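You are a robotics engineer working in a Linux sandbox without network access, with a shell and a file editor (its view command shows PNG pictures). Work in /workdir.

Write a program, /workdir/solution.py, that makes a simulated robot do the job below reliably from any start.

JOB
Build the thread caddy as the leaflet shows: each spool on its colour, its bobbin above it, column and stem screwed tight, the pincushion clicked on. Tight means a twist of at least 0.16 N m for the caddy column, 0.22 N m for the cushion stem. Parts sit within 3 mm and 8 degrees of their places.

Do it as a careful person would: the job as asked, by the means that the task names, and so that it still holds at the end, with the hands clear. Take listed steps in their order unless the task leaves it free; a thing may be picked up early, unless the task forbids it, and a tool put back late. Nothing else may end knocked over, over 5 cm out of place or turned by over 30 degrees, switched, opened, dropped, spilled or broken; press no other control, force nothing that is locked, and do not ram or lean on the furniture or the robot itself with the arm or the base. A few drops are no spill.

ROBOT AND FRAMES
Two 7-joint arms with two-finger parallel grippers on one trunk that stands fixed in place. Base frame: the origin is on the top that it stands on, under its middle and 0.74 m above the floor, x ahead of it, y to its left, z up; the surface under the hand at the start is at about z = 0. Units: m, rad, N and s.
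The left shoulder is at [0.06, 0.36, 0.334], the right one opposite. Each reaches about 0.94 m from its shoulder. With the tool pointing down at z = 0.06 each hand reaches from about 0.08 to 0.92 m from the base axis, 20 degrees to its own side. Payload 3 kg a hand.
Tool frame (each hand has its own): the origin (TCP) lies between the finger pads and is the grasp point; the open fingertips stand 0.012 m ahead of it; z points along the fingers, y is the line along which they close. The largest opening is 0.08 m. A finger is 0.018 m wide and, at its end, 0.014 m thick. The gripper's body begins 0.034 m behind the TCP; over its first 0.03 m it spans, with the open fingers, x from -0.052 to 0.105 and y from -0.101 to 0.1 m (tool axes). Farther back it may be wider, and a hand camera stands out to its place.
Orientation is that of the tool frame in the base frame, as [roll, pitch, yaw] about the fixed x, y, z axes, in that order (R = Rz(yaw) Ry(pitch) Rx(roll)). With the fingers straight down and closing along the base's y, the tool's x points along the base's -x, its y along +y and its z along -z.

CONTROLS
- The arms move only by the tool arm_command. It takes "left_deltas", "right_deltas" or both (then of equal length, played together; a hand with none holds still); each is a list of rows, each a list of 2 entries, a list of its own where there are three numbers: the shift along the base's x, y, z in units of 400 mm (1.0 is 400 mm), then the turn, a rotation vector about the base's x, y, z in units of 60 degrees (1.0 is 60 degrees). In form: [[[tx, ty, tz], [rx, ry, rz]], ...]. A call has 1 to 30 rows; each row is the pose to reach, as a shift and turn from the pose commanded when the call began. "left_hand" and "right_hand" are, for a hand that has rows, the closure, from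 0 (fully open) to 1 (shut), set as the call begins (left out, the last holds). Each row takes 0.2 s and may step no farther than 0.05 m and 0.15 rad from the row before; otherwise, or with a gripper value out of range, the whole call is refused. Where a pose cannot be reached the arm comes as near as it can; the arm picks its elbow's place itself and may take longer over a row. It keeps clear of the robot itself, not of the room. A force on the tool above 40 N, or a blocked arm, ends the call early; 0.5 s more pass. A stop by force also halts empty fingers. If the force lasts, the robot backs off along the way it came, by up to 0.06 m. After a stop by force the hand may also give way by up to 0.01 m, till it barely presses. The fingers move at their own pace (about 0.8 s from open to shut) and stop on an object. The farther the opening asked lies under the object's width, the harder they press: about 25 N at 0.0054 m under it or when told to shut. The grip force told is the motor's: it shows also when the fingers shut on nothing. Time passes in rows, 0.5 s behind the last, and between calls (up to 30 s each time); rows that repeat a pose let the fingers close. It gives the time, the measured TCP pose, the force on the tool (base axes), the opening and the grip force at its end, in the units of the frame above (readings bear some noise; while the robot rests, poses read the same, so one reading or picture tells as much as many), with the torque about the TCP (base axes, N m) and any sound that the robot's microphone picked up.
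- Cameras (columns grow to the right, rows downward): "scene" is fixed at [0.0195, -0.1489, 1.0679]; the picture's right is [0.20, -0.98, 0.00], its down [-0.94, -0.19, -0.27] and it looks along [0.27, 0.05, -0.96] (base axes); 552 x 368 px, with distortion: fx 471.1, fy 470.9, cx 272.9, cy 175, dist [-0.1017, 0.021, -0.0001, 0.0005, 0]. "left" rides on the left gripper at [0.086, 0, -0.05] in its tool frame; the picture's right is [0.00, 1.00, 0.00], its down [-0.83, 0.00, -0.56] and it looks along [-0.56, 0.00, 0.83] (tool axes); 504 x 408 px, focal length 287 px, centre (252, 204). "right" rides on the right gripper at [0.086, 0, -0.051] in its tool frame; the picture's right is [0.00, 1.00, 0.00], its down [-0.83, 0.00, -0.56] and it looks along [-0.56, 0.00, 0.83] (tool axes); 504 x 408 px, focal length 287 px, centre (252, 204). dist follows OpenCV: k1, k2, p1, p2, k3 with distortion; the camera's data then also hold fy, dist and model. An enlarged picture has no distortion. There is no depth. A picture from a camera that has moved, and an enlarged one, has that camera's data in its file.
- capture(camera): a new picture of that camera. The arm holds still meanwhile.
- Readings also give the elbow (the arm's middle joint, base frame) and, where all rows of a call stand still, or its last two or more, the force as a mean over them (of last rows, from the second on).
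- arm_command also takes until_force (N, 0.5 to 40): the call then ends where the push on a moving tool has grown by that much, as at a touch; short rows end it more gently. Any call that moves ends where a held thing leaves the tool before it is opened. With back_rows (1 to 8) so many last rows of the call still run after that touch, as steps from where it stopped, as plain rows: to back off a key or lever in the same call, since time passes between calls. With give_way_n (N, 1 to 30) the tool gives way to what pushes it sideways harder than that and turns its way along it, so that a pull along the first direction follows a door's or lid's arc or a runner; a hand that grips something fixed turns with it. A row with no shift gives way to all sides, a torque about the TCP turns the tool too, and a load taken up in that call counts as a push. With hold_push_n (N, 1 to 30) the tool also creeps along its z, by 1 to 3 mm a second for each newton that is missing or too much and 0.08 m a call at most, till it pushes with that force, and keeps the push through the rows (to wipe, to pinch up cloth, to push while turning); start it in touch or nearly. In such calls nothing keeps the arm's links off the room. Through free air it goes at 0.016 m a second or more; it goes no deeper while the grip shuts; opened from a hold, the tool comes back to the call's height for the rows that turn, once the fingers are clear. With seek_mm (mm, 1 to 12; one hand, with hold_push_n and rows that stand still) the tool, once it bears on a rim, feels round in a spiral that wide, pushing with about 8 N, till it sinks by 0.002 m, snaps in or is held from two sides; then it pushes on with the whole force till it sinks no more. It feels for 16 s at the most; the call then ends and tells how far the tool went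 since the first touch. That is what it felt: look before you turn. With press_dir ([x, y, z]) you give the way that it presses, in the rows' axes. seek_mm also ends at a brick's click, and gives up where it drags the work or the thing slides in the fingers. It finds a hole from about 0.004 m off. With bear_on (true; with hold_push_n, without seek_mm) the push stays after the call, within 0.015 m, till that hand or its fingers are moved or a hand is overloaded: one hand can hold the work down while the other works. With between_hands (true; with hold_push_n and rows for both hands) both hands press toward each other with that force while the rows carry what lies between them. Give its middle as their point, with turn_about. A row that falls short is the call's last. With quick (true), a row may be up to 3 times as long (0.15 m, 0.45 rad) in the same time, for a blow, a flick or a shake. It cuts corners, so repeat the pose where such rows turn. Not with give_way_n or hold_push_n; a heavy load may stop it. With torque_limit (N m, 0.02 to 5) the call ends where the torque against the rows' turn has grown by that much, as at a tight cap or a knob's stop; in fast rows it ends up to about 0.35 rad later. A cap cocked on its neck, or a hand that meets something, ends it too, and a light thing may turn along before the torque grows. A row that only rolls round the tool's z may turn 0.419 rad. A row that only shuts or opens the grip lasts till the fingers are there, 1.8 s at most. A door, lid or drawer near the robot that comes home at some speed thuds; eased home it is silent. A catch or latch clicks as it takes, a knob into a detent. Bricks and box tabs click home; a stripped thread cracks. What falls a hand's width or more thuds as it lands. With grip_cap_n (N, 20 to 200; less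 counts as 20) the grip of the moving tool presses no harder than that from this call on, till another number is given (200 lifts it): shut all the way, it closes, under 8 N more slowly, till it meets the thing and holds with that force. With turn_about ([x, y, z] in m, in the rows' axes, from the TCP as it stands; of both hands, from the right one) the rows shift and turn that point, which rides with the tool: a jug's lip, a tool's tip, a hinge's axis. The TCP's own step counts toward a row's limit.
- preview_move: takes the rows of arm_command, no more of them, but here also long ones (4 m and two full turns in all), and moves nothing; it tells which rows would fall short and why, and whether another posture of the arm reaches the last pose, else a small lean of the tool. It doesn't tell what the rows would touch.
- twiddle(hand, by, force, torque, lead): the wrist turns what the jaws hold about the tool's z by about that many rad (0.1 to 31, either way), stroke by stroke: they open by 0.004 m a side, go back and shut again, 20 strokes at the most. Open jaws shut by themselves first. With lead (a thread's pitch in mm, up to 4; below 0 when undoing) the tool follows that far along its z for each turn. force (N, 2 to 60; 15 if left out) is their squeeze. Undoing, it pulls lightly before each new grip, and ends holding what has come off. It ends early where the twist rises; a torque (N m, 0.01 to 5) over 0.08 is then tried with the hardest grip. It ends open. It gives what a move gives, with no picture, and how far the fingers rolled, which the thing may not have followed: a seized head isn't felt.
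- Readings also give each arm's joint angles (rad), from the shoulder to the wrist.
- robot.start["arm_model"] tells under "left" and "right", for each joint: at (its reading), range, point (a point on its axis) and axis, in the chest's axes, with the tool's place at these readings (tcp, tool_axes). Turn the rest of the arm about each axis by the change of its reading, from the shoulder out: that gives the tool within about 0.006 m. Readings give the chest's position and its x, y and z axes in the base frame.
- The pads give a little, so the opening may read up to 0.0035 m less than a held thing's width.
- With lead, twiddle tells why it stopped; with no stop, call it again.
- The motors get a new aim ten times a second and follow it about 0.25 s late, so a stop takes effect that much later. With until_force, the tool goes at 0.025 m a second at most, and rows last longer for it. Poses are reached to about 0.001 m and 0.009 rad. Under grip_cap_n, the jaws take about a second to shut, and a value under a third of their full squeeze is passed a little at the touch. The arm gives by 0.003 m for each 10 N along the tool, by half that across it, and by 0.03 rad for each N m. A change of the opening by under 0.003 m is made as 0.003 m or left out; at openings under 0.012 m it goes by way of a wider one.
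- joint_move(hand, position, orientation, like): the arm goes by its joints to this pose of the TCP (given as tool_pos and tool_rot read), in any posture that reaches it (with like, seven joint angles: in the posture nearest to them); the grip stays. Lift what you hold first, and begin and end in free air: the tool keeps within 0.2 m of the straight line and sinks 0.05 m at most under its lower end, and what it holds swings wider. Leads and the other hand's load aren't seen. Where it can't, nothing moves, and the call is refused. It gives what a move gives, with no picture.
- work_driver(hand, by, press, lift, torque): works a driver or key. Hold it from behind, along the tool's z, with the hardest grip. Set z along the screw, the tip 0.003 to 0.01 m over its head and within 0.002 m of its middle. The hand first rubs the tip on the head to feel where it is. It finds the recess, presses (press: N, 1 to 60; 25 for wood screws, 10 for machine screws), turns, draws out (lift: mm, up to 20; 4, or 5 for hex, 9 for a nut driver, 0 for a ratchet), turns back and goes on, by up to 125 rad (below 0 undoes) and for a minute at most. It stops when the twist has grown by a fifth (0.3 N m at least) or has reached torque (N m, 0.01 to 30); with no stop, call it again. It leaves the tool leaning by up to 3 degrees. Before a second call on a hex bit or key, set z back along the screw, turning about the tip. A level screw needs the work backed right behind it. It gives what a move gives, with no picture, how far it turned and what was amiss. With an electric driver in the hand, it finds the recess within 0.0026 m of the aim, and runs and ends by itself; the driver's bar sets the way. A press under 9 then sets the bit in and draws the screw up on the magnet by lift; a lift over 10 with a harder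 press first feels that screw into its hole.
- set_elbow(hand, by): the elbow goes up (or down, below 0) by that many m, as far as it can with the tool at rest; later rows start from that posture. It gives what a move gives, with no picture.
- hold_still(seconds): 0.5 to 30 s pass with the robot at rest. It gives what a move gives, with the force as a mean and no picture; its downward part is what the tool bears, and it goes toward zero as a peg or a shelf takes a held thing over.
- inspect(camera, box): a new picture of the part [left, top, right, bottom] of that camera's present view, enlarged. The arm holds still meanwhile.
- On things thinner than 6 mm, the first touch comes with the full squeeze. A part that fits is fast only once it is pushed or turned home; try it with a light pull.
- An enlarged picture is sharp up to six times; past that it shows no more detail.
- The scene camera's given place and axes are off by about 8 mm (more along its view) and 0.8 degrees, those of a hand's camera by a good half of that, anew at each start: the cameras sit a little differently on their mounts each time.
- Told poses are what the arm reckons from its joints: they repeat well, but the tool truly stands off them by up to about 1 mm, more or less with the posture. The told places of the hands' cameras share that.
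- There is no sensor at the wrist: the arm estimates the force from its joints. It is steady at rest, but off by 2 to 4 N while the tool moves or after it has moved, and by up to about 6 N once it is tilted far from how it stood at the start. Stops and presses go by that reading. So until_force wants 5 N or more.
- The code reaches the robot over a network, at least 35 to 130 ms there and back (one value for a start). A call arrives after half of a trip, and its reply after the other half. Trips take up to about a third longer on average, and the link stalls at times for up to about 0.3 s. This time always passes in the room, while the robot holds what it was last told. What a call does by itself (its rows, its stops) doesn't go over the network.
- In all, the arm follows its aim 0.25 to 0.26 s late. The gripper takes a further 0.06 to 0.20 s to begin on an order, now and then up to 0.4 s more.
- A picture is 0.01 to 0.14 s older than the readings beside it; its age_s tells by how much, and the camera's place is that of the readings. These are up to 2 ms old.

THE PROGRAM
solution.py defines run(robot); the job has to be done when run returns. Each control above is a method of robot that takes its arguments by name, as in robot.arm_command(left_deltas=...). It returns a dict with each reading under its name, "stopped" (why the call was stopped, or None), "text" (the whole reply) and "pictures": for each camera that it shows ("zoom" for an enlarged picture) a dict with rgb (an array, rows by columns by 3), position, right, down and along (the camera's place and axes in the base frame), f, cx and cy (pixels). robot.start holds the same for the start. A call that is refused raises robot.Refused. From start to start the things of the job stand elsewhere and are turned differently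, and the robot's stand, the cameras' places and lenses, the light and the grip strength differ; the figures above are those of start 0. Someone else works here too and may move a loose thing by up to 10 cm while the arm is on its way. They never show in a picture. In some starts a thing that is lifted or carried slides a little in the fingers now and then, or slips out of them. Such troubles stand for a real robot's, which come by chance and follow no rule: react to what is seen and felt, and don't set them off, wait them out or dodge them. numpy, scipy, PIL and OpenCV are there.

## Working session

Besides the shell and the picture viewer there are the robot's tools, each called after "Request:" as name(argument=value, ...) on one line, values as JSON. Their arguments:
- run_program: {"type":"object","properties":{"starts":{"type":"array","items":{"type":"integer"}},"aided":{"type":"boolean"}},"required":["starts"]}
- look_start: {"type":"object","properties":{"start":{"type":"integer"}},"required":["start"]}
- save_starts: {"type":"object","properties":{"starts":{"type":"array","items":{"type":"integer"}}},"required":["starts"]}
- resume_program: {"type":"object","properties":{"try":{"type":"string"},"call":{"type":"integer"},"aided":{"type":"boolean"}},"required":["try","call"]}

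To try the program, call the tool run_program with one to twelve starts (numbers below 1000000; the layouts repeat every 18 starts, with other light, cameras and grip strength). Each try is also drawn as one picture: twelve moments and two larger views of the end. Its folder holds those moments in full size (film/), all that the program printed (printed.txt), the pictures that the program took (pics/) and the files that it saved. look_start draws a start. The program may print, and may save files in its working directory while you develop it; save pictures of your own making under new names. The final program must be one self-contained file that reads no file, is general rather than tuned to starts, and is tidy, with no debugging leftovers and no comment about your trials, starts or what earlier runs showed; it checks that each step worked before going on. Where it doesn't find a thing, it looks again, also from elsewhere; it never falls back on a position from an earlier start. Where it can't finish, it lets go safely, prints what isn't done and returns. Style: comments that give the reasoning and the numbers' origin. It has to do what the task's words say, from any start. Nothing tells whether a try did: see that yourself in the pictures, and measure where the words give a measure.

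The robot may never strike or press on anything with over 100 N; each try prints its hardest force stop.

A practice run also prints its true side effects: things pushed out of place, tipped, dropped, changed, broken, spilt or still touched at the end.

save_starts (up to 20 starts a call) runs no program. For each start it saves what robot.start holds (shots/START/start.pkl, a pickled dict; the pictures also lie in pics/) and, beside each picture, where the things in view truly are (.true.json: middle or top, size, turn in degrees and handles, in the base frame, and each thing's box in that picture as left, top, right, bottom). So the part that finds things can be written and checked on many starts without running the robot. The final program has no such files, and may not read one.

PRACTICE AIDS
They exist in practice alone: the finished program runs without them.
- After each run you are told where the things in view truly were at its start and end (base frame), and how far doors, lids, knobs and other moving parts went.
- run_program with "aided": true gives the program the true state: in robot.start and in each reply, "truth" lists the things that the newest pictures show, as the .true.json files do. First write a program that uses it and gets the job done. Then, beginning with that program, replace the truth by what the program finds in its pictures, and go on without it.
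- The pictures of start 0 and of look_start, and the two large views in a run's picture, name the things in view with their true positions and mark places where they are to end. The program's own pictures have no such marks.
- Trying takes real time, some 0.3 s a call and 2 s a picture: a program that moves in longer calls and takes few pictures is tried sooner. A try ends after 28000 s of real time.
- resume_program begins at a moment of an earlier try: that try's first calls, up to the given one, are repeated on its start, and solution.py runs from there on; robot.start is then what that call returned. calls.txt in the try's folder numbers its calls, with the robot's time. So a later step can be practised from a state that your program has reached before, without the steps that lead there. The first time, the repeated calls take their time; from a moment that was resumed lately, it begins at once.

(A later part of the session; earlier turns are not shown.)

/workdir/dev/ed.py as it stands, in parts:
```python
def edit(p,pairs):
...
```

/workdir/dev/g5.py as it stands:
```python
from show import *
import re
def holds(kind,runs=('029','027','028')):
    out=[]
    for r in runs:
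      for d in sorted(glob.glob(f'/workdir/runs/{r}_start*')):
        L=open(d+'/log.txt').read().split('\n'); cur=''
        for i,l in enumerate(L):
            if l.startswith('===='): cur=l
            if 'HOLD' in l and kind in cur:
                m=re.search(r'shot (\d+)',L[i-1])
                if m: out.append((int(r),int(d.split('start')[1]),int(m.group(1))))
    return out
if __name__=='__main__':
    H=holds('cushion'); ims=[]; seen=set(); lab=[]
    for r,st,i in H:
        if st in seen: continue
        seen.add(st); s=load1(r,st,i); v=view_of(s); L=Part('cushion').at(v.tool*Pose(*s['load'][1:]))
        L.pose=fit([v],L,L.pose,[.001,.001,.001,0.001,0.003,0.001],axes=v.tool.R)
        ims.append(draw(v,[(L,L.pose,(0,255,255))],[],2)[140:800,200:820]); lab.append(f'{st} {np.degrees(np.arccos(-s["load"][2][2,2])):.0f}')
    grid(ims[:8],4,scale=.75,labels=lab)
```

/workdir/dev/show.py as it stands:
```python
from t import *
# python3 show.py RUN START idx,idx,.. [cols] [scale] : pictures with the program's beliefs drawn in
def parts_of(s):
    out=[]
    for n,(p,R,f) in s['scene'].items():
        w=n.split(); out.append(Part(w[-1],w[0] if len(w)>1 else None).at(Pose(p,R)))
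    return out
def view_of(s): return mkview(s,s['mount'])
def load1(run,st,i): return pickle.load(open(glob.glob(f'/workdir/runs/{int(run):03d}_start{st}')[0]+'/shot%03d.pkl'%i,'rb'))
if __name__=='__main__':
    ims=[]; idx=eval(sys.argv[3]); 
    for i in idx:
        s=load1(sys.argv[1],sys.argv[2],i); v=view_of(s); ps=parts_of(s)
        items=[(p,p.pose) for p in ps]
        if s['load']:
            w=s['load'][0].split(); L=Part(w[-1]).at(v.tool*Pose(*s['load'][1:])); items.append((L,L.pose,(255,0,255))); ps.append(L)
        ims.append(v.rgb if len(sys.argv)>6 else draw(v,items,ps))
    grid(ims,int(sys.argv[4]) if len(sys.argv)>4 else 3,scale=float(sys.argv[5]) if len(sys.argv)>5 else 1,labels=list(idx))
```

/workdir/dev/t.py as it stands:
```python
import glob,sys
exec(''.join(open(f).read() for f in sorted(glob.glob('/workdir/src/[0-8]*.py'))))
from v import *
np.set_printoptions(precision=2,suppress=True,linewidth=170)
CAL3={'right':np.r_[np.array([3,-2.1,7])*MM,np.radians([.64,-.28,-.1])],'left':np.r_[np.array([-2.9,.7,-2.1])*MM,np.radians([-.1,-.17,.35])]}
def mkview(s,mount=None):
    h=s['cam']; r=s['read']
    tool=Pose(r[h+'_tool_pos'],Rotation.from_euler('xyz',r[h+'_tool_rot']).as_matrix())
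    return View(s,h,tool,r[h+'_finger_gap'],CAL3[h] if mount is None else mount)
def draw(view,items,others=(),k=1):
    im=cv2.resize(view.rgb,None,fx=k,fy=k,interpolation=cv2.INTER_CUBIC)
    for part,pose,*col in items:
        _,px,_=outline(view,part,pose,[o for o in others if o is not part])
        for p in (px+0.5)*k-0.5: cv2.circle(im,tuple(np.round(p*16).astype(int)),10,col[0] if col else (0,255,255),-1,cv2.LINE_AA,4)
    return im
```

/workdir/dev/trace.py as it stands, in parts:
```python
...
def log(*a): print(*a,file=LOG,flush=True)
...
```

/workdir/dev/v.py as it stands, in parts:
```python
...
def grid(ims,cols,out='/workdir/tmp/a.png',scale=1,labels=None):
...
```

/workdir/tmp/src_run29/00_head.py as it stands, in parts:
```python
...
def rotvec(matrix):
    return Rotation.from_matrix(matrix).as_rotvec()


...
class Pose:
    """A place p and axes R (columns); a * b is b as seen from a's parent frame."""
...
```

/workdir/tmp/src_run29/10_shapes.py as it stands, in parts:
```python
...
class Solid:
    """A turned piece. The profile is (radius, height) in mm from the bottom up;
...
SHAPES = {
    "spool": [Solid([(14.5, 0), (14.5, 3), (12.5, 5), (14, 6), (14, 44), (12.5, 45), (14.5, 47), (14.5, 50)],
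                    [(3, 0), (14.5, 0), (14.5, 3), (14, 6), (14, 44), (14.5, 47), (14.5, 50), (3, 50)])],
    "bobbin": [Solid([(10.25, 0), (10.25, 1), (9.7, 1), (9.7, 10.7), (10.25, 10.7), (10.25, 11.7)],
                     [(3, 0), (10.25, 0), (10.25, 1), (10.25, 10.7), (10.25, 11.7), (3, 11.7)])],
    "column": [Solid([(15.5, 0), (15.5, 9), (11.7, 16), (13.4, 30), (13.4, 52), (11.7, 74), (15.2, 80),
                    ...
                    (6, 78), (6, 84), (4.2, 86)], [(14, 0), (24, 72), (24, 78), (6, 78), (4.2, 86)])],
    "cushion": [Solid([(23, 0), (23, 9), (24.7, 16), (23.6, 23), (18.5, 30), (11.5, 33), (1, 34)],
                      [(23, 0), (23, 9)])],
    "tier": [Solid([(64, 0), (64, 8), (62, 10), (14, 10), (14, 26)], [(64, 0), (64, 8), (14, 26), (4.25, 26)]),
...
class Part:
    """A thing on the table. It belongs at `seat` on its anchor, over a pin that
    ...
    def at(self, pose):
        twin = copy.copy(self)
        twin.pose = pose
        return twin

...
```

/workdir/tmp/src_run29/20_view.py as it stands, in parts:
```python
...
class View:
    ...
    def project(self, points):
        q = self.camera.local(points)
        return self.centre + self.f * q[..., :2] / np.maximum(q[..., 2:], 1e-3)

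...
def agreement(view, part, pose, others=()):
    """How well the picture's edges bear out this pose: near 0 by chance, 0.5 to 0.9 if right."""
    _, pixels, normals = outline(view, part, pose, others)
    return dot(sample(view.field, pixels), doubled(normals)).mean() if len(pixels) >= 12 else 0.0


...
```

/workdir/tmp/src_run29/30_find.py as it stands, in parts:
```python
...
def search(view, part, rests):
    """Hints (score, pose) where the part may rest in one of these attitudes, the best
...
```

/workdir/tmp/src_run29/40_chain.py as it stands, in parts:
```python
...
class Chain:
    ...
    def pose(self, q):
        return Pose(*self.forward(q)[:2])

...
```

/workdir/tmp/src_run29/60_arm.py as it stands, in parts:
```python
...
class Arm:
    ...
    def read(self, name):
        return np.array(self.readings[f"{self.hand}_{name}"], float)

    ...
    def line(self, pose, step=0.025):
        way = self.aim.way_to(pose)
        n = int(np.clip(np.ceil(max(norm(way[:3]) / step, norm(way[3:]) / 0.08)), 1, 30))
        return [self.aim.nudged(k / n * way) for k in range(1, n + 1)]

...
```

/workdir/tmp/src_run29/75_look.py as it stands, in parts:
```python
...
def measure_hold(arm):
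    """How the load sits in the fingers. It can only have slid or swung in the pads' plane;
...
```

View /workdir/tmp/a.png

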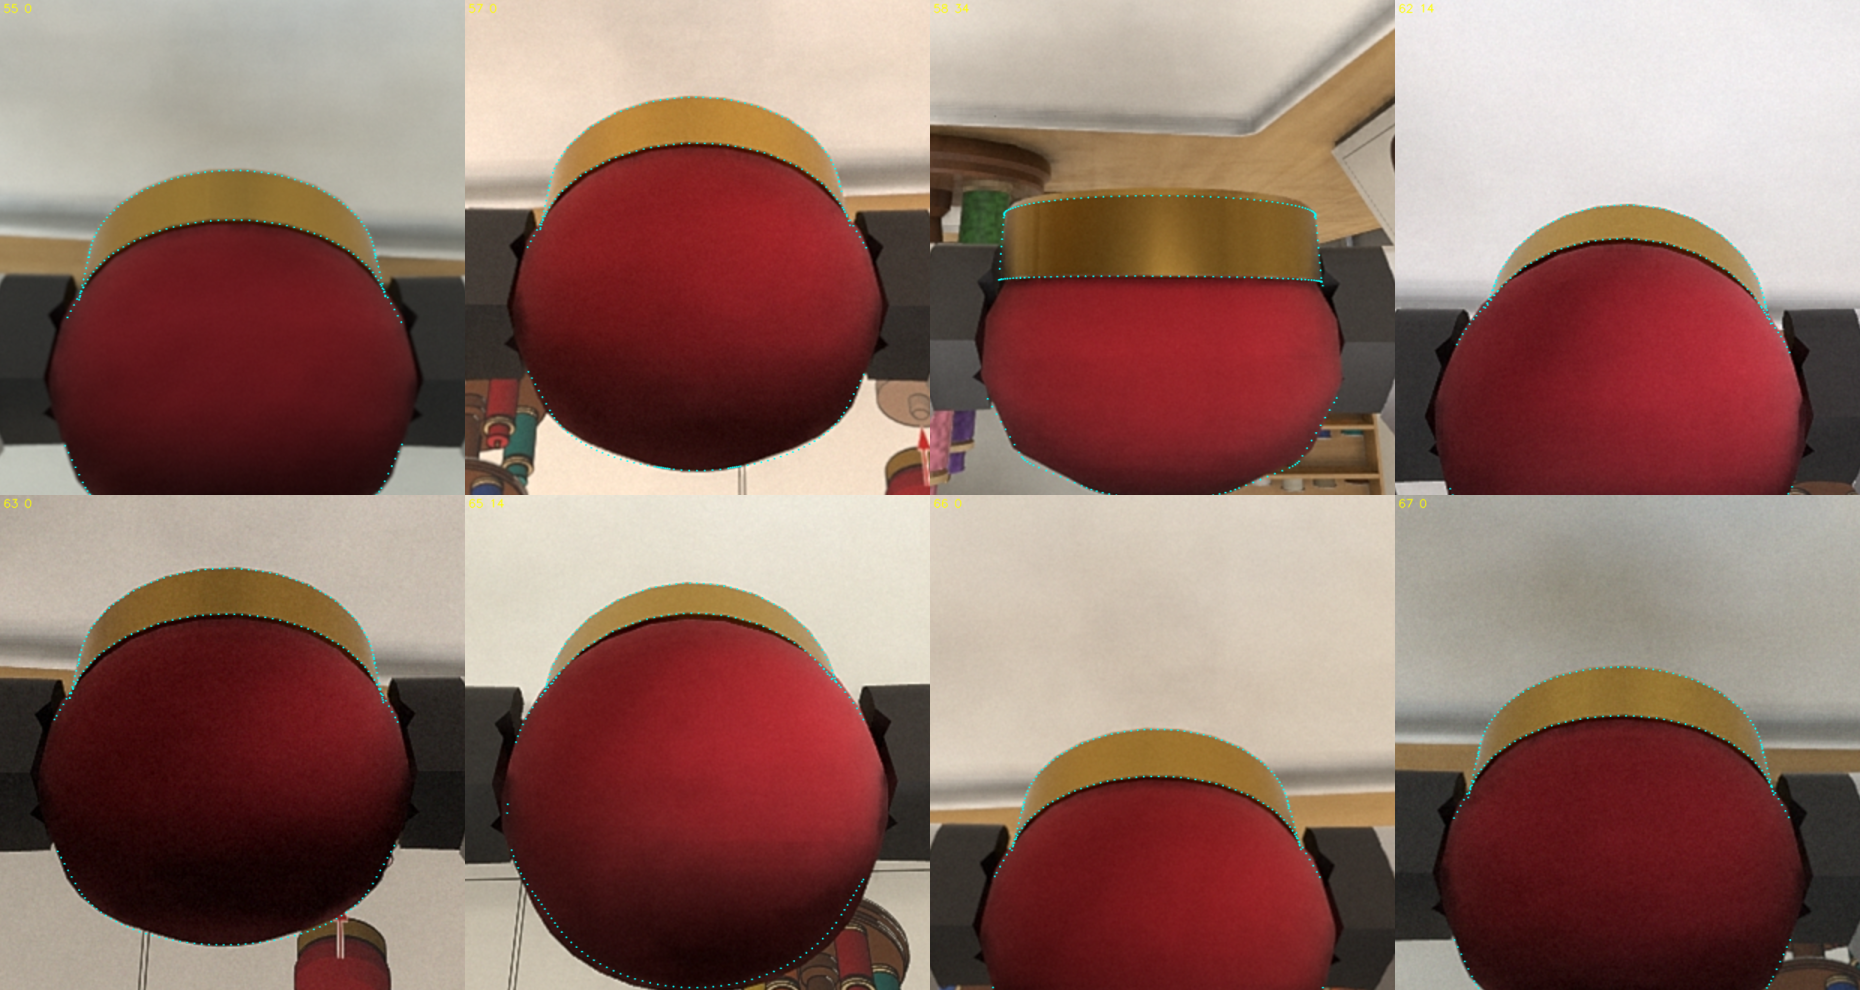

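```bash
cd /workdir/dev; cat ../tmp/g4a.txt; cat > g6.py <<'E'
from g5 import *
class FA:
    def __init__(s,sh,kind):
        s.v=view_of(sh); s.tool=s.v.tool; s.load=Part(kind); s.hold=Pose(*sh['load'][1:])
    def check_grip(s): pass
    def look(s,p): return s.v
if __name__=='__main__':
  H=holds('cushion'); S=[load1(*h) for h in H]
  top=[(23.6, 23), (18.5, 30), (11.5, 33), (1, 34)]
  for name,sol in dict(old=SHAPES['cushion'][0],
     A=Solid([(23,0),(23,9),(21.7,9),(24.7,17),*top],[(23,0),(23,9),(21.7,9)]),
     B=Solid([(23,0),(23,9),(21.3,9),(24.7,16),*top],[(23,0),(23,9),(21.3,9)]),
     C=Solid([(23,0),(23,9),(22,9),(24.7,16),*top],[(23,0),(23,9),(22,9)])).items():
    SHAPES['cushion']=[sol]; line=''; last=None; E=[]
    for h,s in zip(H,S):
        a=FA(s,'cushion')
        if h[:2]!=last: line+=f'\n  {h[1]}:'; last=h[:2]; first=a.hold
        measure_hold(a); sw=np.degrees(rotvec(a.hold.R@first.R.T)[1]); d=(a.hold.p-first.p); d=(d-(d@first.axis)*first.axis)[0]*1000
        sc=agreement(a.v,a.load,a.tool*a.hold)
        line+=f' ({d:.1f} {sw:.1f})'; E.append((d,sw,sc))
    E=np.array(E); print(name,E.mean(0),E.std(0),np.abs(E).max(0),line.replace('\n',''),flush=True)
E
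OMP_NUM_THREADS=1 timeout 560 python g6.py
```

```text
 0.42   .    .    .    .    .    .   XX   4.2h 2.9h 3.5h 4.0h 3.4h 3.8h
old [0.29 0.4  0.87] [0.56 1.37 0.04] [1.58 4.14 0.95]   55: (-0.0 0.1) (-0.4 -0.1) (0.2 -0.0)  57: (-0.3 0.1) (0.3 0.5) (0.2 0.3)  58: (1.0 -0.1) (1.2 0.8) (0.8 0.6)  62: (0.4 -0.1) (0.4 -0.2) (0.3 -0.3)  63: (-0.3 -0.1) (0.1 -0.1) (-0.1 -0.4)  65: (-0.1 -0.2) (1.0 3.4) (1.3 4.0) (1.4 4.1) (1.5 4.0) (1.5 4.1) (1.6 4.1) (-0.0 -0.1) (0.2 -0.1) (0.4 0.5) (0.5 0.0)  66: (0.0 -0.0) (-0.0 0.0) (0.3 -0.0)  67: (-0.1 0.3) (-0.1 0.4) (0.2 0.5)  68: (-0.5 0.2) (-0.1 0.1) (0.0 -0.4)  69: (0.8 -0.5) (-0.4 0.1) (-0.1 0.1)  70: (0.7 3.9) (-0.3 0.0) (-0.2 0.0)  36: (0.2 -0.3) (0.6 2.4) (1.0 2.5)  38: (1.2 0.1) (1.4 0.1) (1.2 0.0)  40: (-0.1 -0.4) (0.1 1.1) (-0.1 -0.9)  42: (0.0 -0.2) (-0.4 -0.3) (-0.1 -0.2)  43: (0.1 -1.1) (0.2 -1.0) (0.0 -1.1)  45: (-0.4 0.1) (-0.3 -0.2) (-0.2 -0.3)  46: (0.2 -1.0) (-0.0 -0.9) (0.0 -1.1)  53: (0.4 -0.0) (0.2 -0.2) (0.6 -0.3)
A [ 0.13 -0.18  0.81] [0.44 0.83 0.04] [1.27 1.95 0.88]   55: (-0.1 0.0) (-0.5 -1.0) (-0.0 -0.9)  57: (-0.3 0.0) (-0.0 -1.0) (-0.0 -1.5)  58: (1.1 -0.0) (1.3 0.0) (0.9 0.4)  62: (0.3 -1.4) (0.4 0.1) (0.3 -0.2)  63: (-0.3 -0.2) (-0.1 -1.0) (-0.2 -0.4)  65: (-0.2 -0.2) (0.3 -0.1) (0.3 -0.3) (0.4 -0.1) (0.5 -0.1) (0.5 -0.1) (0.5 -0.1) (-0.1 -0.1) (0.2 -0.0) (0.4 0.5) (0.5 0.1)  66: (0.0 -0.1) (-0.1 0.3) (0.3 -0.1)  67: (-0.1 0.2) (-0.2 -0.8) (-0.1 -0.9)  68: (-0.3 -0.0) (-0.3 0.2) (0.0 -0.4)  69: (0.7 -0.4) (-0.5 -1.1) (-0.8 1.2)  70: (-0.1 -0.2) (-0.3 -0.0) (-0.2 0.0)  36: (0.1 -0.4) (0.1 -0.3) (0.1 -0.0)  38: (1.2 -0.4) (1.2 -0.8) (1.2 -0.1)  40: (-0.1 1.8) (0.2 1.9) (0.0 1.2)  42: (-0.3 -1.6) (-0.6 -1.9) (-0.3 -1.9)  43: (0.3 1.7) (0.2 -1.8) (0.1 -1.4)  45: (-0.3 -0.2) (-0.4 -0.3) (-0.2 -0.4)  46: (0.4 1.4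) (0.1 1.1) (0.3 1.3)  53: (0.4 -0.2) (0.2 -0.3) (0.5 -0.4)
B [ 0.09 -0.8   0.79] [0.59 1.8  0.04] [1.58 4.13 0.94]   55: (-0.4 -1.2) (-0.6 -2.4) (-0.1 -2.8)  57: (-0.3 0.1) (-0.4 -2.3) (-0.2 -2.3)  58: (1.1 0.1) (0.6 -0.4) (1.6 0.2)  62: (0.3 0.0) (0.4 -0.3) (0.3 -0.3)  63: (-0.2 -0.1) (-0.1 -1.3) (-0.1 -0.4)  65: (-0.4 -2.5) (1.0 3.5) (-0.1 -2.8) (1.4 4.0) (0.2 -1.8) (1.6 4.1) (1.6 4.1) (-0.1 -0.2) (0.2 -0.5) (0.4 0.3) (0.0 -2.3)  66: (-0.5 -3.1) (-0.4 -2.2) (0.1 -2.3)  67: (-0.7 -2.7) (-0.7 -2.7) (-0.2 -2.8)  68: (-0.5 0.1) (-0.1 0.1) (0.0 -0.3)  69: (0.7 -0.4) (-0.6 -2.7) (-0.4 -3.0)  70: (-0.0 -0.5) (-0.4 -0.1) (-0.3 -0.1)  36: (-0.1 0.1) (0.1 -0.2) (0.9 2.5)  38: (1.2 -0.2) (1.4 0.1) (1.0 -3.0)  40: (-0.1 -0.4) (-0.1 -0.8) (-0.2 -1.0)  42: (-0.6 -3.4) (-0.4 -0.3) (-0.4 -4.0)  43: (0.1 -1.1) (0.2 -1.0) (0.0 -1.0)  45: (-0.4 0.1) (-0.3 -0.2) (-0.2 -0.3)  46: (0.2 -1.2) (-0.1 -1.0) (0.4 2.3)  53: (-0.3 -2.4) (-0.1 -3.1) (0.3 -2.8)
C [ 0.15 -0.26  0.86] [0.41 0.51 0.04] [1.43 2.55 0.94]   55: (-0.1 -0.1) (-0.4 -0.1) (0.1 -0.1)  57: (-0.4 -0.2) (0.3 0.3) (0.2 0.1)  58: (1.1 -0.0) (0.7 -0.1) (0.8 0.4)  62: (0.2 -0.0) (0.3 -0.5) (0.2 -0.5)  63: (-0.4 -0.3) (0.1 -0.3) (-0.2 -0.5)  65: (-0.2 -0.6) (0.2 -0.5) (0.3 -0.5) (0.4 -0.5) (0.5 -0.3) (0.5 -0.4) (0.5 -0.4) (-0.1 -0.5) (0.1 -0.6) (0.3 0.2) (0.4 -0.3)  66: (-0.1 -0.7) (-0.1 0.4) (0.3 -0.2)  67: (-0.1 0.0) (0.1 0.5) (0.2 0.3)  68: (-0.3 -0.2) (-0.2 -0.1) (0.0 -0.5)  69: (0.9 -0.7) (-0.3 0.2) (-0.0 0.0)  70: (-0.0 -0.7) (-0.4 -0.2) (-0.3 -0.2)  36: (0.2 -0.4) (0.1 -0.3) (0.0 -0.1)  38: (1.2 0.1) (1.4 0.1) (1.2 -0.0)  40: (-0.1 -0.4) (-0.1 -0.8) (-0.4 -0.8)  42: (0.0 -0.5) (-0.4 -0.4) (-0.1 -0.3)  43: (0.1 -1.1) (0.2 -1.0) (0.0 -1.0)  45: (-0.5 -0.2) (-0.4 -0.4) (-0.2 -0.5)  46: (0.2 -1.2) (-0.1 -1.0) (0.5 2.6)  53: (0.3 -0.2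) (0.2 -0.2) (0.6 -0.3)
```

```bash
cd /workdir/dev; python - <<'E'
from ed import *
edit('10_shapes.py',[('''Solid([(23, 0), (23, 9), (24.7, 16), (23.6, 23), (18.5, 30), (11.5, 33), (1, 34)],
                      [(23, 0), (23, 9)])]''','''Solid([(23, 0), (23, 9), (22, 9), (24.7, 16), (23.6, 23), (18.5, 30), (11.5, 33), (1, 34)],
                      [(23, 0), (23, 9), (22, 9)])]''')])
E
cat f8.py; awk '/====  green bobbin/,/====  yellow bobbin/' ../runs/029_start58/log.txt | grep -v " joint \|^     [a-z]" | cut -c1-140
```

```text
# replays the survey of earlier runs with the present finder
from r1 import *
from show import view_of
for run,st in [(27,s) for s in (36,38,40,42,43,45,46,53)]+[(24,12),(24,13),(24,15),(26,1)]:
    D=pickle.load(open(f'../runs/{run:03d}_start{st}/state.pkl','rb'))
    S=[load1(run,st,i) for i in range(8)]; sc=Scene(FakeRobot(st).start)
    V=[mkview(s,np.zeros(6)) for s in S]; t=time.process_time(); sc.find_caddy(V); e0=norm(sc.base.pose.p-D['parts']['base'][0])
    for v in V: v.set_mount(D['mounts'][HANDS.index(v.hand)])
    sc.base.pose=Pose(*D['parts']['base'][:2]); sc.find_surroundings(V); sc.find_parts(V)
    print(st,'base %.1f'%(e0*1000),'trays',len(sc.trays),'missing',[p.name for p in sc.parts if p.pose is None],'max diff %.1f'%max(norm(p.pose.p-D['parts'][p.name][0])*1000 for p in sc.things()),'%.0fs'%(time.process_time()-t),flush=True)
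====  green bobbin
  wall 1258 cpu 77
  PLAN green bobbin ('green bobbin', 'r 0.59 hd -140 p 0.00 d0', 'r 0.61 hd   67 p 0.00 d0', 'None') 0.9s
  c321 t581 r arm_c {'right_hand': 0.61875} -> [230.1 300.  129.6] gap 30.5 F[-0.6  0.5  0. ] g0  
  shot 70 f 992
  LOCATE 0.88 green bobbin [240.2 7.2 3.9 | ax 0.0 0.0 | yaw -0.8]
  c328 t591 r arm_c {'until_force': 7} -> [240.2   7.6  40.9] gap 30.5 F[-1.9 -0.6 -1.3] g0  
  FEEL left 0.3
  shot 71 f 597
  LOCATE 0.84 green bobbin [239.9 7.4 4.0 | ax 0.0 0.0 | yaw -0.8]
  c330 t592 r arm_c  -> [240.3   7.7  32.6] gap 30.5 F[-0.1  0.3 -1.8] g0  
  c331 t592 r arm_c  -> [240.2   7.6  32.7] gap 30.5 F[-0.2  0.1 -1.5] g0  
  c332 t594 r arm_c {'until_force': 7} -> [240.    7.1  19.3] gap 30.5 F[-1.   1.8 -1.3] g0  
  FEEL left 0.3
  c333 t595 r arm_c {'right_hand': 1.0} -> [239.9   7.   19.3] gap 19.4 F[-1.   1.9 -1.4] g41  
  c334 t596 r arm_c  -> [239.7   6.8 119.7] gap 19.4 F[-1.3  1.5 -3.2] g41  
  shot 72 f 550
  HOLD 0.88 [-2.60 0.16 17.39 | sw 1.9 side -0.1]
  DEST None r 0.62 hd   67 p -0.03 d0
  shot 73 f 550
  HOLD 0.88 [-2.77 0.11 17.47 | sw 2.1 side -0.1]
  c342 t605 r arm_c  -> [290.4 285.6 132.6] gap 19.4 F[-0.6 -0.1 -0.2] g41  
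  shot 74 f 550
  HOLD 0.88 [-3.13 0.04 17.59 | sw 2.1 side -0.1]
  shot 75 f 657
  ANCHOR 0.80 [252.0 252.4 -0.3 | ax 0.0 0.0 | yaw 6.0]
  c346 t609 r arm_c  -> [290.1 285.8 111.1] gap 19.4 F[-2.4  1.3 -1.3] g41  
  c347 t611 r arm_c {'until_force': 7} -> [290.3 286.3 105.4] gap 19.4 F[-2.   0.5 -1.8] g41  stopped in row 7 (right hand): the force on th
  c348 t612 r arm_c {'until_force': 7} -> [291.  287.4 103.9] gap 19.4 F[-0.5  2.1  1.4] g41  
  FEEL left 2.5
  c349 t614 r arm_c  -> [290.5 285.9 132. ] gap 19.4 F[-0.2  1.  -1.7] g40  
  c351 t614 r arm_c  -> [290.4 285.9 132.1] gap 19.4 F[-0.2  1.  -1.9] g41  
  shot 76 f 550
  HOLD 0.88 [-2.99 -0.12 17.40 | sw 2.3 side -0.1]
  shot 77 f 654
  ANCHOR 0.79 [252.0 252.4 -0.2 | ax 0.0 0.0 | yaw 6.0]
  c355 t619 r arm_c  -> [290.1 285.7 111. ] gap 19.4 F[-1.2  0.7 -1.5] g41  
  c356 t621 r arm_c {'until_force': 7} -> [291.  287.6 103.8] gap 19.4 F[1.6 1.8 2.4] g41  
  FEEL left 2.5
  c357 t622 r arm_c  -> [289.9 285.3 131.8] gap 19.4 F[-0.5 -0.7 -1.4] g41  
  c359 t623 r arm_c  -> [290.  285.5 131.8] gap 19.4 F[-0.7 -0.6 -1.4] g41  
  shot 78 f 550
  HOLD 0.89 [-3.11 0.19 17.05 | sw 2.3 side -0.1]
  shot 79 f 654
  ANCHOR 0.80 [251.9 252.4 -0.3 | ax 0.0 0.0 | yaw 6.1]
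  c363 t627 r arm_c  -> [292.5 285.5 110.2] gap 19.4 F[-0.8  0.9 -2. ] g41  
  c364 t628 r arm_c  -> [291.3 285.9 110. ] gap 19.4 F[-1.2  1.1 -1.7] g41  
  c365 t628 r arm_c  -> [291.4 285.9 109.9] gap 19.4 F[-1.3  1.4 -1.5] g40  
  c366 t629 r arm_c  -> [292.3 285.3 109.9] gap 19.4 F[-0.9  1.1 -1.6] g41  
  c367 t631 r arm_c {'until_force': 7} -> [292.7 286.2 105. ] gap 19.4 F[-0.1  0.5 -0.7] g41  stopped in row 7 (right hand): the force on th
  c368 t632 r arm_c {'until_force': 7} -> [291.9 287.5 103.6] gap 19.4 F[-1.3  4.   1.9] g41  
  FEEL left 2.8
  c369 t634 r arm_c  -> [292.2 285.3 131.6] gap 19.4 F[-1.   1.2 -2.3] g41  
  c371 t634 r arm_c  -> [290.6 285.3 131.7] gap 19.4 F[ 0.2  1.  -1.9] g41  
  shot 80 f 547
  HOLD 0.86 [-3.07 0.13 17.03 | sw 2.7 side -0.1]
  shot 81 f 657
  ANCHOR 0.79 [251.9 252.5 -0.3 | ax 0.0 0.0 | yaw 5.9]
  c375 t639 r arm_c  -> [289.  285.9 110.6] gap 19.4 F[-1.  -0.1 -0.5] g41  
  c376 t641 r arm_c {'until_force': 7} -> [289.1 286.3 105.4] gap 19.4 F[-1.2  1.3 -1.7] g41  stopped in row 7 (right hand): the force on th
  c377 t642 r arm_c {'until_force': 7} -> [289.1 286.3 105.4] gap 19.4 F[-0.7  0.9  3.9] g41  
  FEEL left 4.5
  c378 t643 r arm_c  -> [289.  286.  127.2] gap 19.4 F[-1.3  1.4 -1.8] g41  
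  SETBACK in advance : the right arm was stopped: it fell short (last agreement 0.79)
  RECOVER
  c379 t645 l hold_ {'seconds': 1.0} -> [246.7 789.5 711.9] gap 30.5 F[ 2.2 -0.7  2.7] g0  
  REFUSED 381 joint_move joint_move was refused: it found no way there; nothing moved
  c383 t655 r arm_c  -> [ 339.7 -747.5  719.5] gap 19.4 F[-1.1 -0.7 -2.5] g42  
  c385 t657 r arm_c  -> [ 247.2 -791.2  712.3] gap 19.4 F[-2.1 -0.5 -2.2] g41  
  shot 82 f 287
  shot 83 f 287
  shot 84 f 287
  shot 85 f 287
  shot 86 f 287
  shot 87 f 287
  shot 88 f 287
  shot 89 f 287
  MISSING []
  shot 90 f 550
  HOLD 0.89 [-2.63 -0.08 17.04 | sw 2.8 side -0.1]
  DEST None r 0.62 hd   67 p -0.05 d0
  shot 91 f 550
  HOLD 0.89 [-2.95 -0.14 17.08 | sw 2.8 side -0.1]
  c417 t706 r arm_c  -> [290.5 286.4 131.7] gap 19.4 F[-0.3  0.4 -1.9] g42  
  shot 92 f 550
  HOLD 0.89 [-2.85 -0.01 17.08 | sw 2.9 side -0.1]
  shot 93 f 654
  ANCHOR 0.80 [251.9 252.3 -0.1 | ax 0.0 0.0 | yaw 6.1]
  c421 t710 r arm_c  -> [290.4 286.2 109.8] gap 19.4 F[-1.3  1.3 -1.3] g41  
  c422 t712 r arm_c {'until_force': 7} -> [290.6 286.  105.2] gap 19.4 F[-0.6  0.7 -1.3] g41  stopped in row 7 (right hand): the force on th
  c423 t714 r arm_c {'until_force': 7} -> [290.4 285.8 105.2] gap 19.4 F[-1.4  0.1 -0.2] g41  stopped in row 3 (right hand): the force on th
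  FEEL left 4.0
  c424 t715 r arm_c  -> [290.4 285.5 132.2] gap 19.4 F[-2.6  0.5 -2. ] g41  
  c426 t716 r arm_c  -> [290.5 285.6 132.6] gap 19.4 F[-2.5  0.2 -1.9] g41  
  shot 94 f 550
  HOLD 0.90 [-2.98 0.20 17.15 | sw 3.0 side -0.1]
  shot 95 f 658
  ANCHOR 0.81 [251.8 252.5 -0.1 | ax 0.0 0.0 | yaw 6.0]
  c430 t720 r arm_c  -> [290.4 285.6 110.1] gap 19.4 F[-0.9  0.9 -1.5] g41  
  c431 t723 r arm_c {'until_force': 7} -> [290.5 286.4 105.2] gap 19.4 F[-1.   1.  -1.2] g40  stopped in row 7 (right hand): the force on th
  c432 t724 r arm_c {'until_force': 7} -> [290.5 286.4 105.1] gap 19.4 F[0.  1.3 4.8] g41  
  FEEL left 3.9
  c433 t725 r arm_c  -> [290.3 284.9 132.3] gap 19.4 F[-1.7 -0.9 -0.7] g41  
  c435 t726 r arm_c  -> [290.3 285.1 132.1] gap 19.4 F[-1.6 -0.9 -0.5] g41  
  shot 96 f 550
  HOLD 0.88 [-3.23 0.01 16.89 | sw 3.2 side -0.1]
  shot 97 f 657
  ANCHOR 0.79 [251.9 252.4 0.0 | ax 0.0 0.0 | yaw 6.1]
  c439 t730 r arm_c  -> [291.9 285.  109.4] gap 19.4 F[-1.1  1.  -1.8] g41  
  c440 t731 r arm_c  -> [292.3 285.9 110.2] gap 19.4 F[-1.1  1.6 -2. ] g42  
  c441 t734 r arm_c {'until_force': 7} -> [292.6 286.3 105.3] gap 19.4 F[-1.1  0.6 -1.1] g41  stopped in row 7 (right hand): the force on th
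  c442 t735 r arm_c {'until_force': 7} -> [292.5 286.3 105.3] gap 19.4 F[-1.6 -0.4 -2.3] g41  stopped in row 3 (right hand): the force on th
  FEEL left 4.2
  c443 t736 r arm_c  -> [292.1 285.8 132. ] gap 19.4 F[-1.7  0.3 -2. ] g41  
  c445 t737 r arm_c  -> [290.5 285.4 132. ] gap 19.4 F[-1.7  0.7 -1.2] g42  
  shot 98 f 550
  HOLD 0.89 [-2.94 0.22 16.85 | sw 3.3 side -0.1]
  shot 99 f 657
  ANCHOR 0.79 [251.8 252.2 0.1 | ax 0.0 0.0 | yaw 6.0]
  c449 t741 r arm_c  -> [289.  286.  110.6] gap 19.4 F[-0.9  1.3 -2.8] g41  
  c450 t743 r arm_c {'until_force': 7} -> [288.8 286.1 105.2] gap 19.4 F[-2.2  0.4 -1.9] g41  stopped in row 7 (right hand): the force on th
  c451 t744 r arm_c {'until_force': 7} -> [288.9 286.9 105.2] gap 19.4 F[-3.2 -0.4  4.7] g41  
  FEEL left 4.2
  c452 t745 r arm_c  -> [289.1 285.5 127.2] gap 19.4 F[-2.9 -0.2 -3. ] g41  
  SETBACK in advance : the right arm was stopped: it fell short (last agreement 0.79)
  RECOVER
  c453 t747 l hold_ {'seconds': 1.0} -> [247.4 790.5 712.5] gap 30.5 F[ 0.2 -1.3  2.1] g0  
  shot 100 f 287
  shot 101 f 287
  shot 102 f 287
  shot 103 f 287
  shot 104 f 287
  shot 105 f 287
  shot 106 f 287
  shot 107 f 287
  MISSING []
  shot 108 f 550
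  HOLD 0.90 [-2.81 0.00 17.08 | sw 3.1 side -0.1]
  DEST None r 0.62 hd   67 p -0.05 d0
  shot 109 f 550
  HOLD 0.89 [-2.82 -0.11 16.91 | sw 3.5 side -0.1]
  c487 t802 r arm_c  -> [290.1 286.8 131.8] gap 19.4 F[-1.8  1.6 -1.9] g41  
  shot 110 f 550
  HOLD 0.88 [-2.99 -0.24 16.90 | sw 3.4 side -0.1]
  shot 111 f 654
  ANCHOR 0.78 [252.0 252.6 -0.0 | ax 0.0 0.0 | yaw 6.0]
  c491 t806 r arm_c  -> [289.9 286.3 109.3] gap 19.4 F[-1.   1.1 -1.3] g41  
  c492 t808 r arm_c {'until_force': 7} -> [290.9 287.6 103.5] gap 19.4 F[-0.6  2.1  2.7] g41  
  FEEL left 2.5
  c493 t809 r arm_c  -> [290.5 286.7 132. ] gap 19.4 F[-1.   0.2 -0.8] g42  
  c495 t810 r arm_c  -> [290.5 286.7 131.9] gap 19.4 F[-0.8  0.4 -0.8] g41  
  shot 112 f 550
  HOLD 0.88 [-3.22 -0.00 16.95 | sw 3.6 side -0.1]
  shot 113 f 654
  ANCHOR 0.78 [252.1 252.5 -0.1 | ax 0.0 0.0 | yaw 6.1]
  c499 t814 r arm_c  -> [290.5 286.3 109.5] gap 19.4 F[-1.3  0.4 -1.5] g41  
  c500 t816 r arm_c {'until_force': 7} -> [291.  287.7 103.7] gap 19.4 F[-0.5  3.6  0.8] g41  
  FEEL left 2.7
  c501 t817 r arm_c  -> [290.3 286.1 132. ] gap 19.4 F[-0.4  0.6 -1.3] g41  
  c503 t818 r arm_c  -> [290.3 286.2 131.9] gap 19.4 F[-0.5  0.5 -1.2] g41  
  shot 114 f 550
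  HOLD 0.87 [-2.81 0.01 16.95 | sw 3.6 side -0.1]
  shot 115 f 657
  ANCHOR 0.78 [252.0 252.3 0.0 | ax 0.0 0.0 | yaw 6.0]
  c507 t822 r arm_c  -> [291.7 286.5 110.5] gap 19.4 F[-0.9  0.9 -0.6] g41  
  c508 t824 r arm_c  -> [291.9 286.3 110. ] gap 19.4 F[ 0.6  0.2 -1.2] g41  
  c509 t826 r arm_c {'until_force': 7} -> [291.9 287.9 103.5] gap 19.4 F[-1.   2.3  1.8] g41  
  FEEL left 2.4
  c510 t828 r arm_c  -> [292.3 286.1 131.3] gap 19.4 F[ 0.1 -0.6 -1.2] g41  
  c512 t828 r arm_c  -> [290.5 285.7 131.6] gap 19.4 F[-0.8 -1.2 -1.5] g41  
  shot 116 f 547
  HOLD 0.86 [-3.15 -0.13 17.00 | sw 3.7 side -0.2]
  shot 117 f 654
  ANCHOR 0.78 [251.8 252.3 -0.1 | ax 0.0 0.0 | yaw 6.0]
  c516 t833 r arm_c  -> [289.1 285.7 109.3] gap 19.4 F[-1.9  1.2  0.1] g41  
  c517 t835 r arm_c {'until_force': 7} -> [289.4 286.7 105.4] gap 19.4 F[-0.6  0.2  5.7] g41  
  c518 t836 r arm_c {'until_force': 7} -> [289.  286.7 105.3] gap 19.4 F[-0.9  1.6 -0.3] g40  stopped in row 3 (right hand): the force on th
  FEEL left 4.3
  c519 t837 r arm_c  -> [289.  286.3 131.4] gap 19.4 F[ 1.   2.1 -1.8] g41  
  c521 t838 r arm_c  -> [290.1 285.7 131.9] gap 19.4 F[ 0.2  1.1 -2.5] g41  
  shot 118 f 550
  HOLD 0.88 [-2.83 -0.05 16.87 | sw 4.0 side -0.2]
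  shot 119 f 654
  ANCHOR 0.80 [251.8 252.3 -0.1 | ax 0.0 0.0 | yaw 6.0]
  c525 t842 r arm_c  -> [290.2 287.8 110.1] gap 19.4 F[-2.3 -0.4  0.7] g41  
  c526 t844 r arm_c {'until_force': 7} -> [291.2 288.  102. ] gap 19.4 F[-0.6  1.  -0.2] g41  
  FEEL left 1.1
  c527 t846 r arm_c {'until_force': 7} -> [291.2 288.2  89.4] gap 19.4 F[1.9 3.6 0.5] g41  
  FEEL left 0.5
  c528 t846 r arm_c {'right_hand': 0.61875} -> [290.9 287.5  88.8] gap 30.5 F[ 1.1  1.8 -0.6] g0  
  c529 t848 r arm_c  -> [291.  287.5 128.3] gap 30.5 F[-0.4  0.1 -2.3] g0  
  c530 t848 r arm_c  -> [291.1 287.7 128.4] gap 30.5 F[-0.5  0.  -1.4] g0  
  shot 120 f 712
  SEAT 0.87 [-0.36 -0.36  0.13] [291.2 287.8 71.9 | ax 0.0 0.0 | yaw 6.0]
  c532 t849 r arm_c  -> [291.1 287.6 131.9] gap 30.5 F[-0.7  0.7  0. ] g0  
====  yellow bobbin
```

```bash
cd /workdir/dev; OMP_NUM_THREADS=1 python show.py 29 58 "[76,77,119,120]" 2 1.6
```

```text
(no output)
```

View /workdir/tmp/a.png

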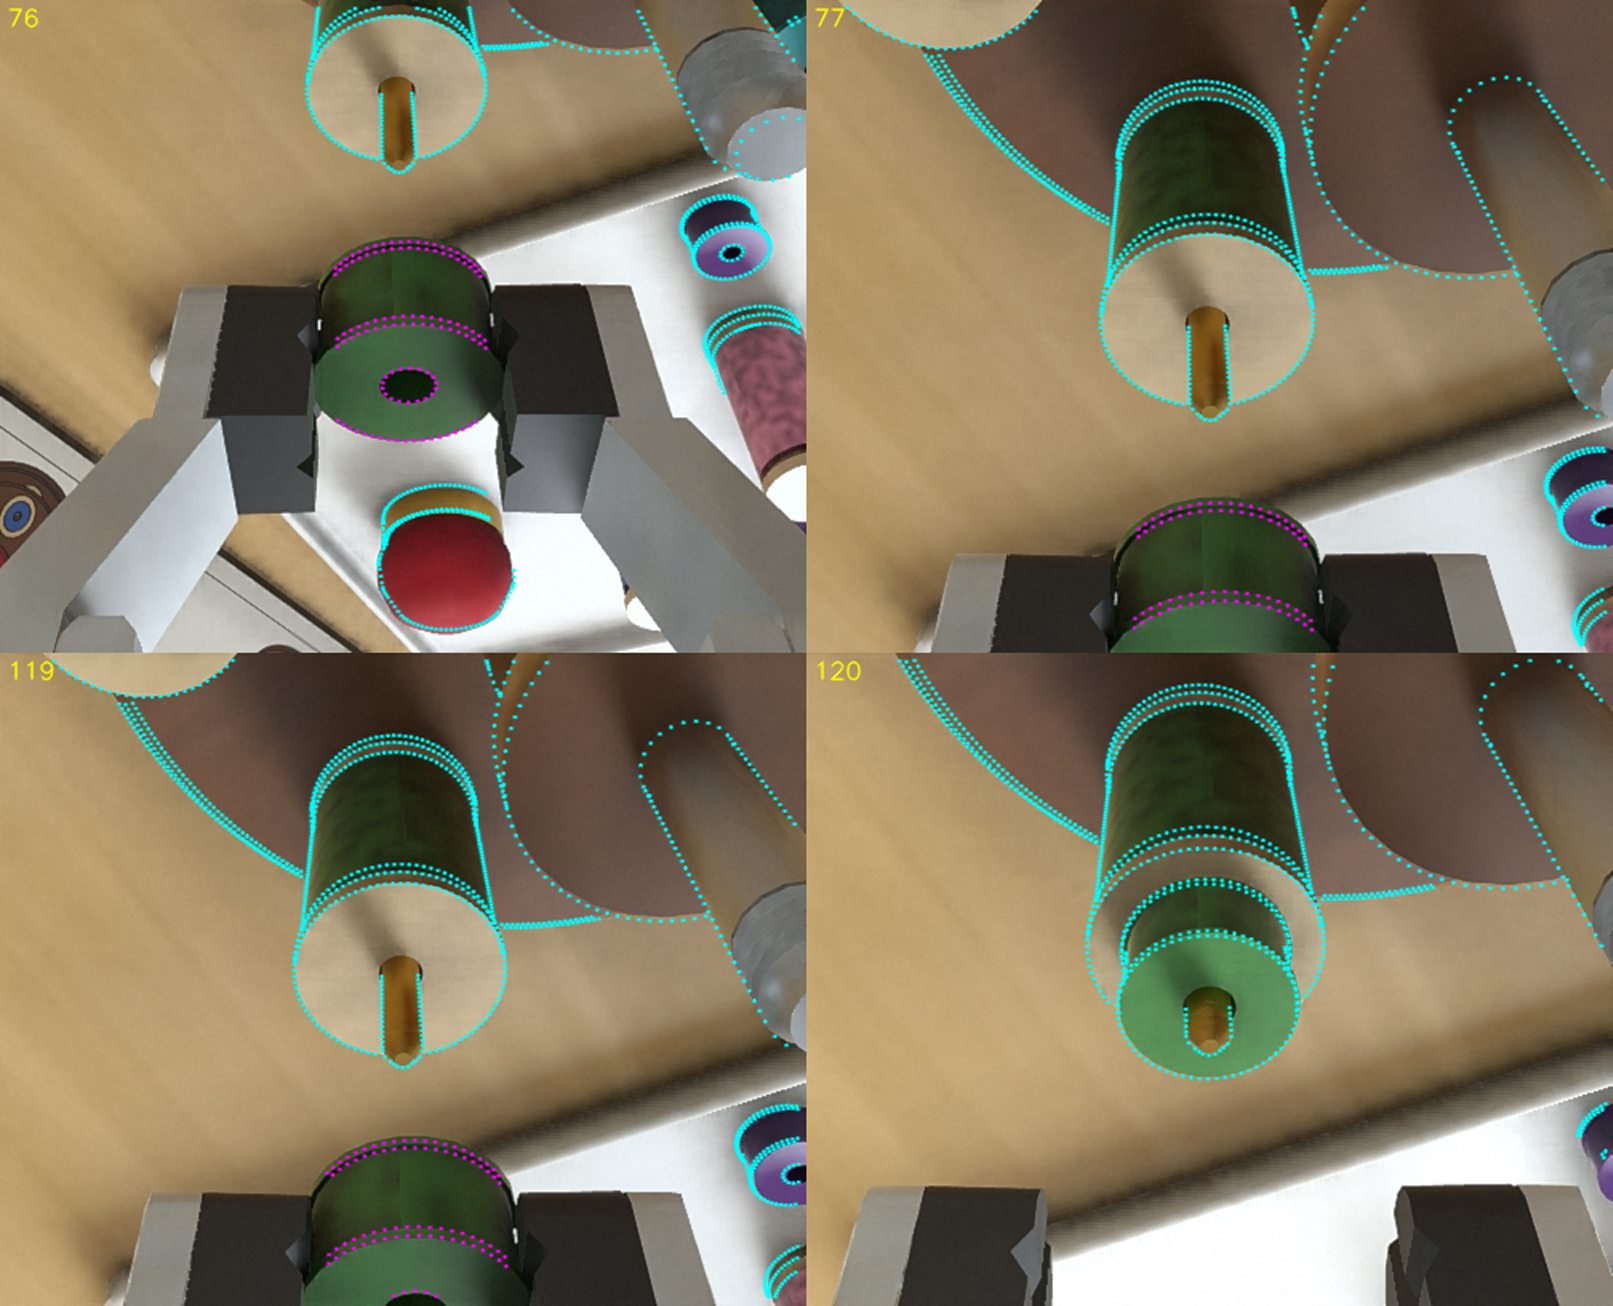

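```bash
cd /workdir/dev; cat ../tmp/g4a.txt; cat > g7.py <<'E'
from g6 import *
def seqs(kind,runs=('029','027')):
    """(first shot, last shot before the first FEEL) of each grip"""
    out=[]
    for r in runs:
      for d in sorted(glob.glob(f'/workdir/runs/{r}_start*')):
        L=open(d+'/log.txt').read().split('\n'); cur=[]; on=False
        for i,l in enumerate(L):
            if "_hand': 1.0" in l: cur=[]; on=True
            if 'HOLD' in l and on and (m:=re.search(r'shot (\d+)',L[i-1])): cur.append(int(m.group(1)))
            if 'FEEL' in l and on and cur:
                on=False; k=(int(r),int(d.split('start')[1])); a,b=load1(*k,cur[0]),load1(*k,cur[-1])
                if a['load'] and a['load'][0].endswith(kind): out.append((k+(cur[-1],),a,b))
    return out
def test(kind,models):
  Q=seqs(kind); print(len(Q))
  for name,sol in models.items():
    if sol: SHAPES[kind]=[sol]
    E=[]; line=''
    for k,s0,s in Q:
        a=FA(s,kind); a.hold=first=Pose(*s0['load'][1:])
        try: measure_hold(a)
        except Setback: line+=f' {k} lost'; continue
        sw=np.degrees(rotvec(a.hold.R@first.R.T)[1]); D=(a.hold.p-first.p); d=(D-(D@first.axis)*first.axis)[0]*1000
        sc=agreement(a.v,a.load,a.tool*a.hold); E.append((d,sw,sc))
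        if abs(d)>1.4 or abs(sw)>3: line+=f'\n   {k} {s["load"][0]} ({d:.1f} {D@first.axis*1000:.1f} {sw:.1f})'
    E=np.array(E); print(name,'median',np.median(E,0),'std',E.std(0),'q90',np.quantile(np.abs(E),.9,axis=0),'min sc',E[:,2].min(),line,flush=True)
if __name__=='__main__':
  def bob(r,extra): return Solid([(10.25, 0), (10.25, 1), (r, 1), (r, 10.7), (10.25, 10.7), (10.25, 11.7)],[(3, 0), (10.25, 0), (10.25, 1), (10.25, 10.7), (10.25, 11.7), (3, 11.7)]+[(r,1),(r,10.7)]*extra)
  test('bobbin',dict(old=None,A=bob(9.7,1),B=bob(9.4,1)))
E
OMP_NUM_THREADS=1 timeout 570 python g7.py
```

```text
 0.42   .    .    .    .    .    .   XX   4.2h 2.9h 3.5h 4.0h 3.4h 3.8h
 0.33   .    .    .    .    .    .   XX   3.1h 3.0h 3.3h 3.3h 3.3h 4.2h
 0.24   .    .    .    .    .    .   3.2h 3.3h 3.0h 3.4h 3.1h 3.6h  .  
 0.15  3.3h  .    .    .    .   4.8b 2.0b  .   3.2h  .    .    .    .  
172
old median [ 0.1  -0.13  0.88] std [0.6  0.59 0.04] q90 [0.68 0.95 0.92] min sc 0.6622040912515452 
   (29, 58, 206) blue bobbin (-3.6 -0.9 -1.7)
   (29, 68, 133) pink bobbin (1.4 1.8 1.5)
   (27, 40, 76) green bobbin (-2.9 -1.9 -1.6)
   (27, 40, 105) red bobbin (-3.2 -0.5 -1.5)
   (27, 45, 64) teal bobbin (-2.0 -1.2 0.1)
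A median [ 0.01 -0.18  0.85] std [0.48 0.76 0.05] q90 [0.71 1.02 0.9 ] min sc 0.5891187668215492 
   (29, 55, 114) orange bobbin (2.0 0.9 0.8)
   (29, 70, 153) pink bobbin (1.0 1.0 -4.5)
   (27, 43, 62) teal bobbin (1.4 0.7 -5.1)
   (27, 45, 64) teal bobbin (-2.2 -1.3 0.1)
B median [ 0.21 -0.05  0.86] std [0.46 0.85 0.05] q90 [0.72 0.95 0.91] min sc 0.6251500670440463 
   (29, 70, 82) yellow bobbin (-2.6 13.1 -6.2)
   (29, 70, 153) pink bobbin (1.5 0.3 0.4)
   (27, 43, 62) teal bobbin (1.8 0.7 -5.0)
   (27, 45, 64) teal bobbin (-1.7 -1.1 0.3)
```

```bash
cd /workdir/dev; sed -i "s/dict(old=None,A=bob(9.7,1),B=bob(9.4,1))/dict(C=bob(9.55,1),D=bob(9.25,1))/" g7.py; OMP_NUM_THREADS=1 timeout 570 python g7.py; python - <<'E'
from g6 import *
ims=[]
for k in ((29,58,76),(29,58,206),(27,40,105),(29,70,153),(27,43,62),(29,70,82)):
    s=load1(*k); v=view_of(s); L=Part('bobbin').at(v.tool*Pose(*s['load'][1:])); c=v.project(L.pose(L.middle)).astype(int)
    ims.append(cv2.resize(v.rgb[c[1]-85:c[1]+85,c[0]-75:c[0]+75],None,fx=3.5,fy=3.5,interpolation=cv2.INTER_CUBIC))
grid(ims,3)
E
```

```text
172
C median [ 0.13 -0.08  0.86] std [0.4  0.71 0.06] q90 [0.59 0.69 0.91] min sc 0.574684343969397 
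   (29, 70, 153) pink bobbin (1.4 1.0 -4.4)
   (27, 43, 62) teal bobbin (1.5 0.7 -5.0)
   (27, 45, 64) teal bobbin (-1.9 -1.2 0.2)
D median [ 0.22 -0.08  0.83] std [0.6  0.98 0.05] q90 [1.2  1.47 0.89] min sc 0.5984909104908157 
   (29, 55, 164) pink bobbin (1.6 0.8 1.0)
   (29, 63, 142) purple bobbin (1.9 1.8 1.5)
   (29, 63, 149) blue bobbin (1.5 1.7 1.6)
   (29, 68, 62) teal bobbin (1.5 1.5 1.4)
   (29, 68, 133) pink bobbin (1.4 1.8 1.5)
   (29, 69, 139) purple bobbin (1.9 1.6 1.3)
   (29, 70, 82) yellow bobbin (-2.2 13.0 -6.4)
   (27, 36, 149) pink bobbin (1.9 1.7 1.3)
   (27, 36, 156) purple bobbin (1.7 1.1 1.0)
   (27, 36, 167) blue bobbin (1.6 1.8 1.5)
   (27, 43, 62) teal bobbin (1.1 0.7 -5.0)
   (27, 45, 64) teal bobbin (-1.9 -1.2 0.2)
   (27, 45, 163) blue bobbin (1.8 1.8 0.6)
```

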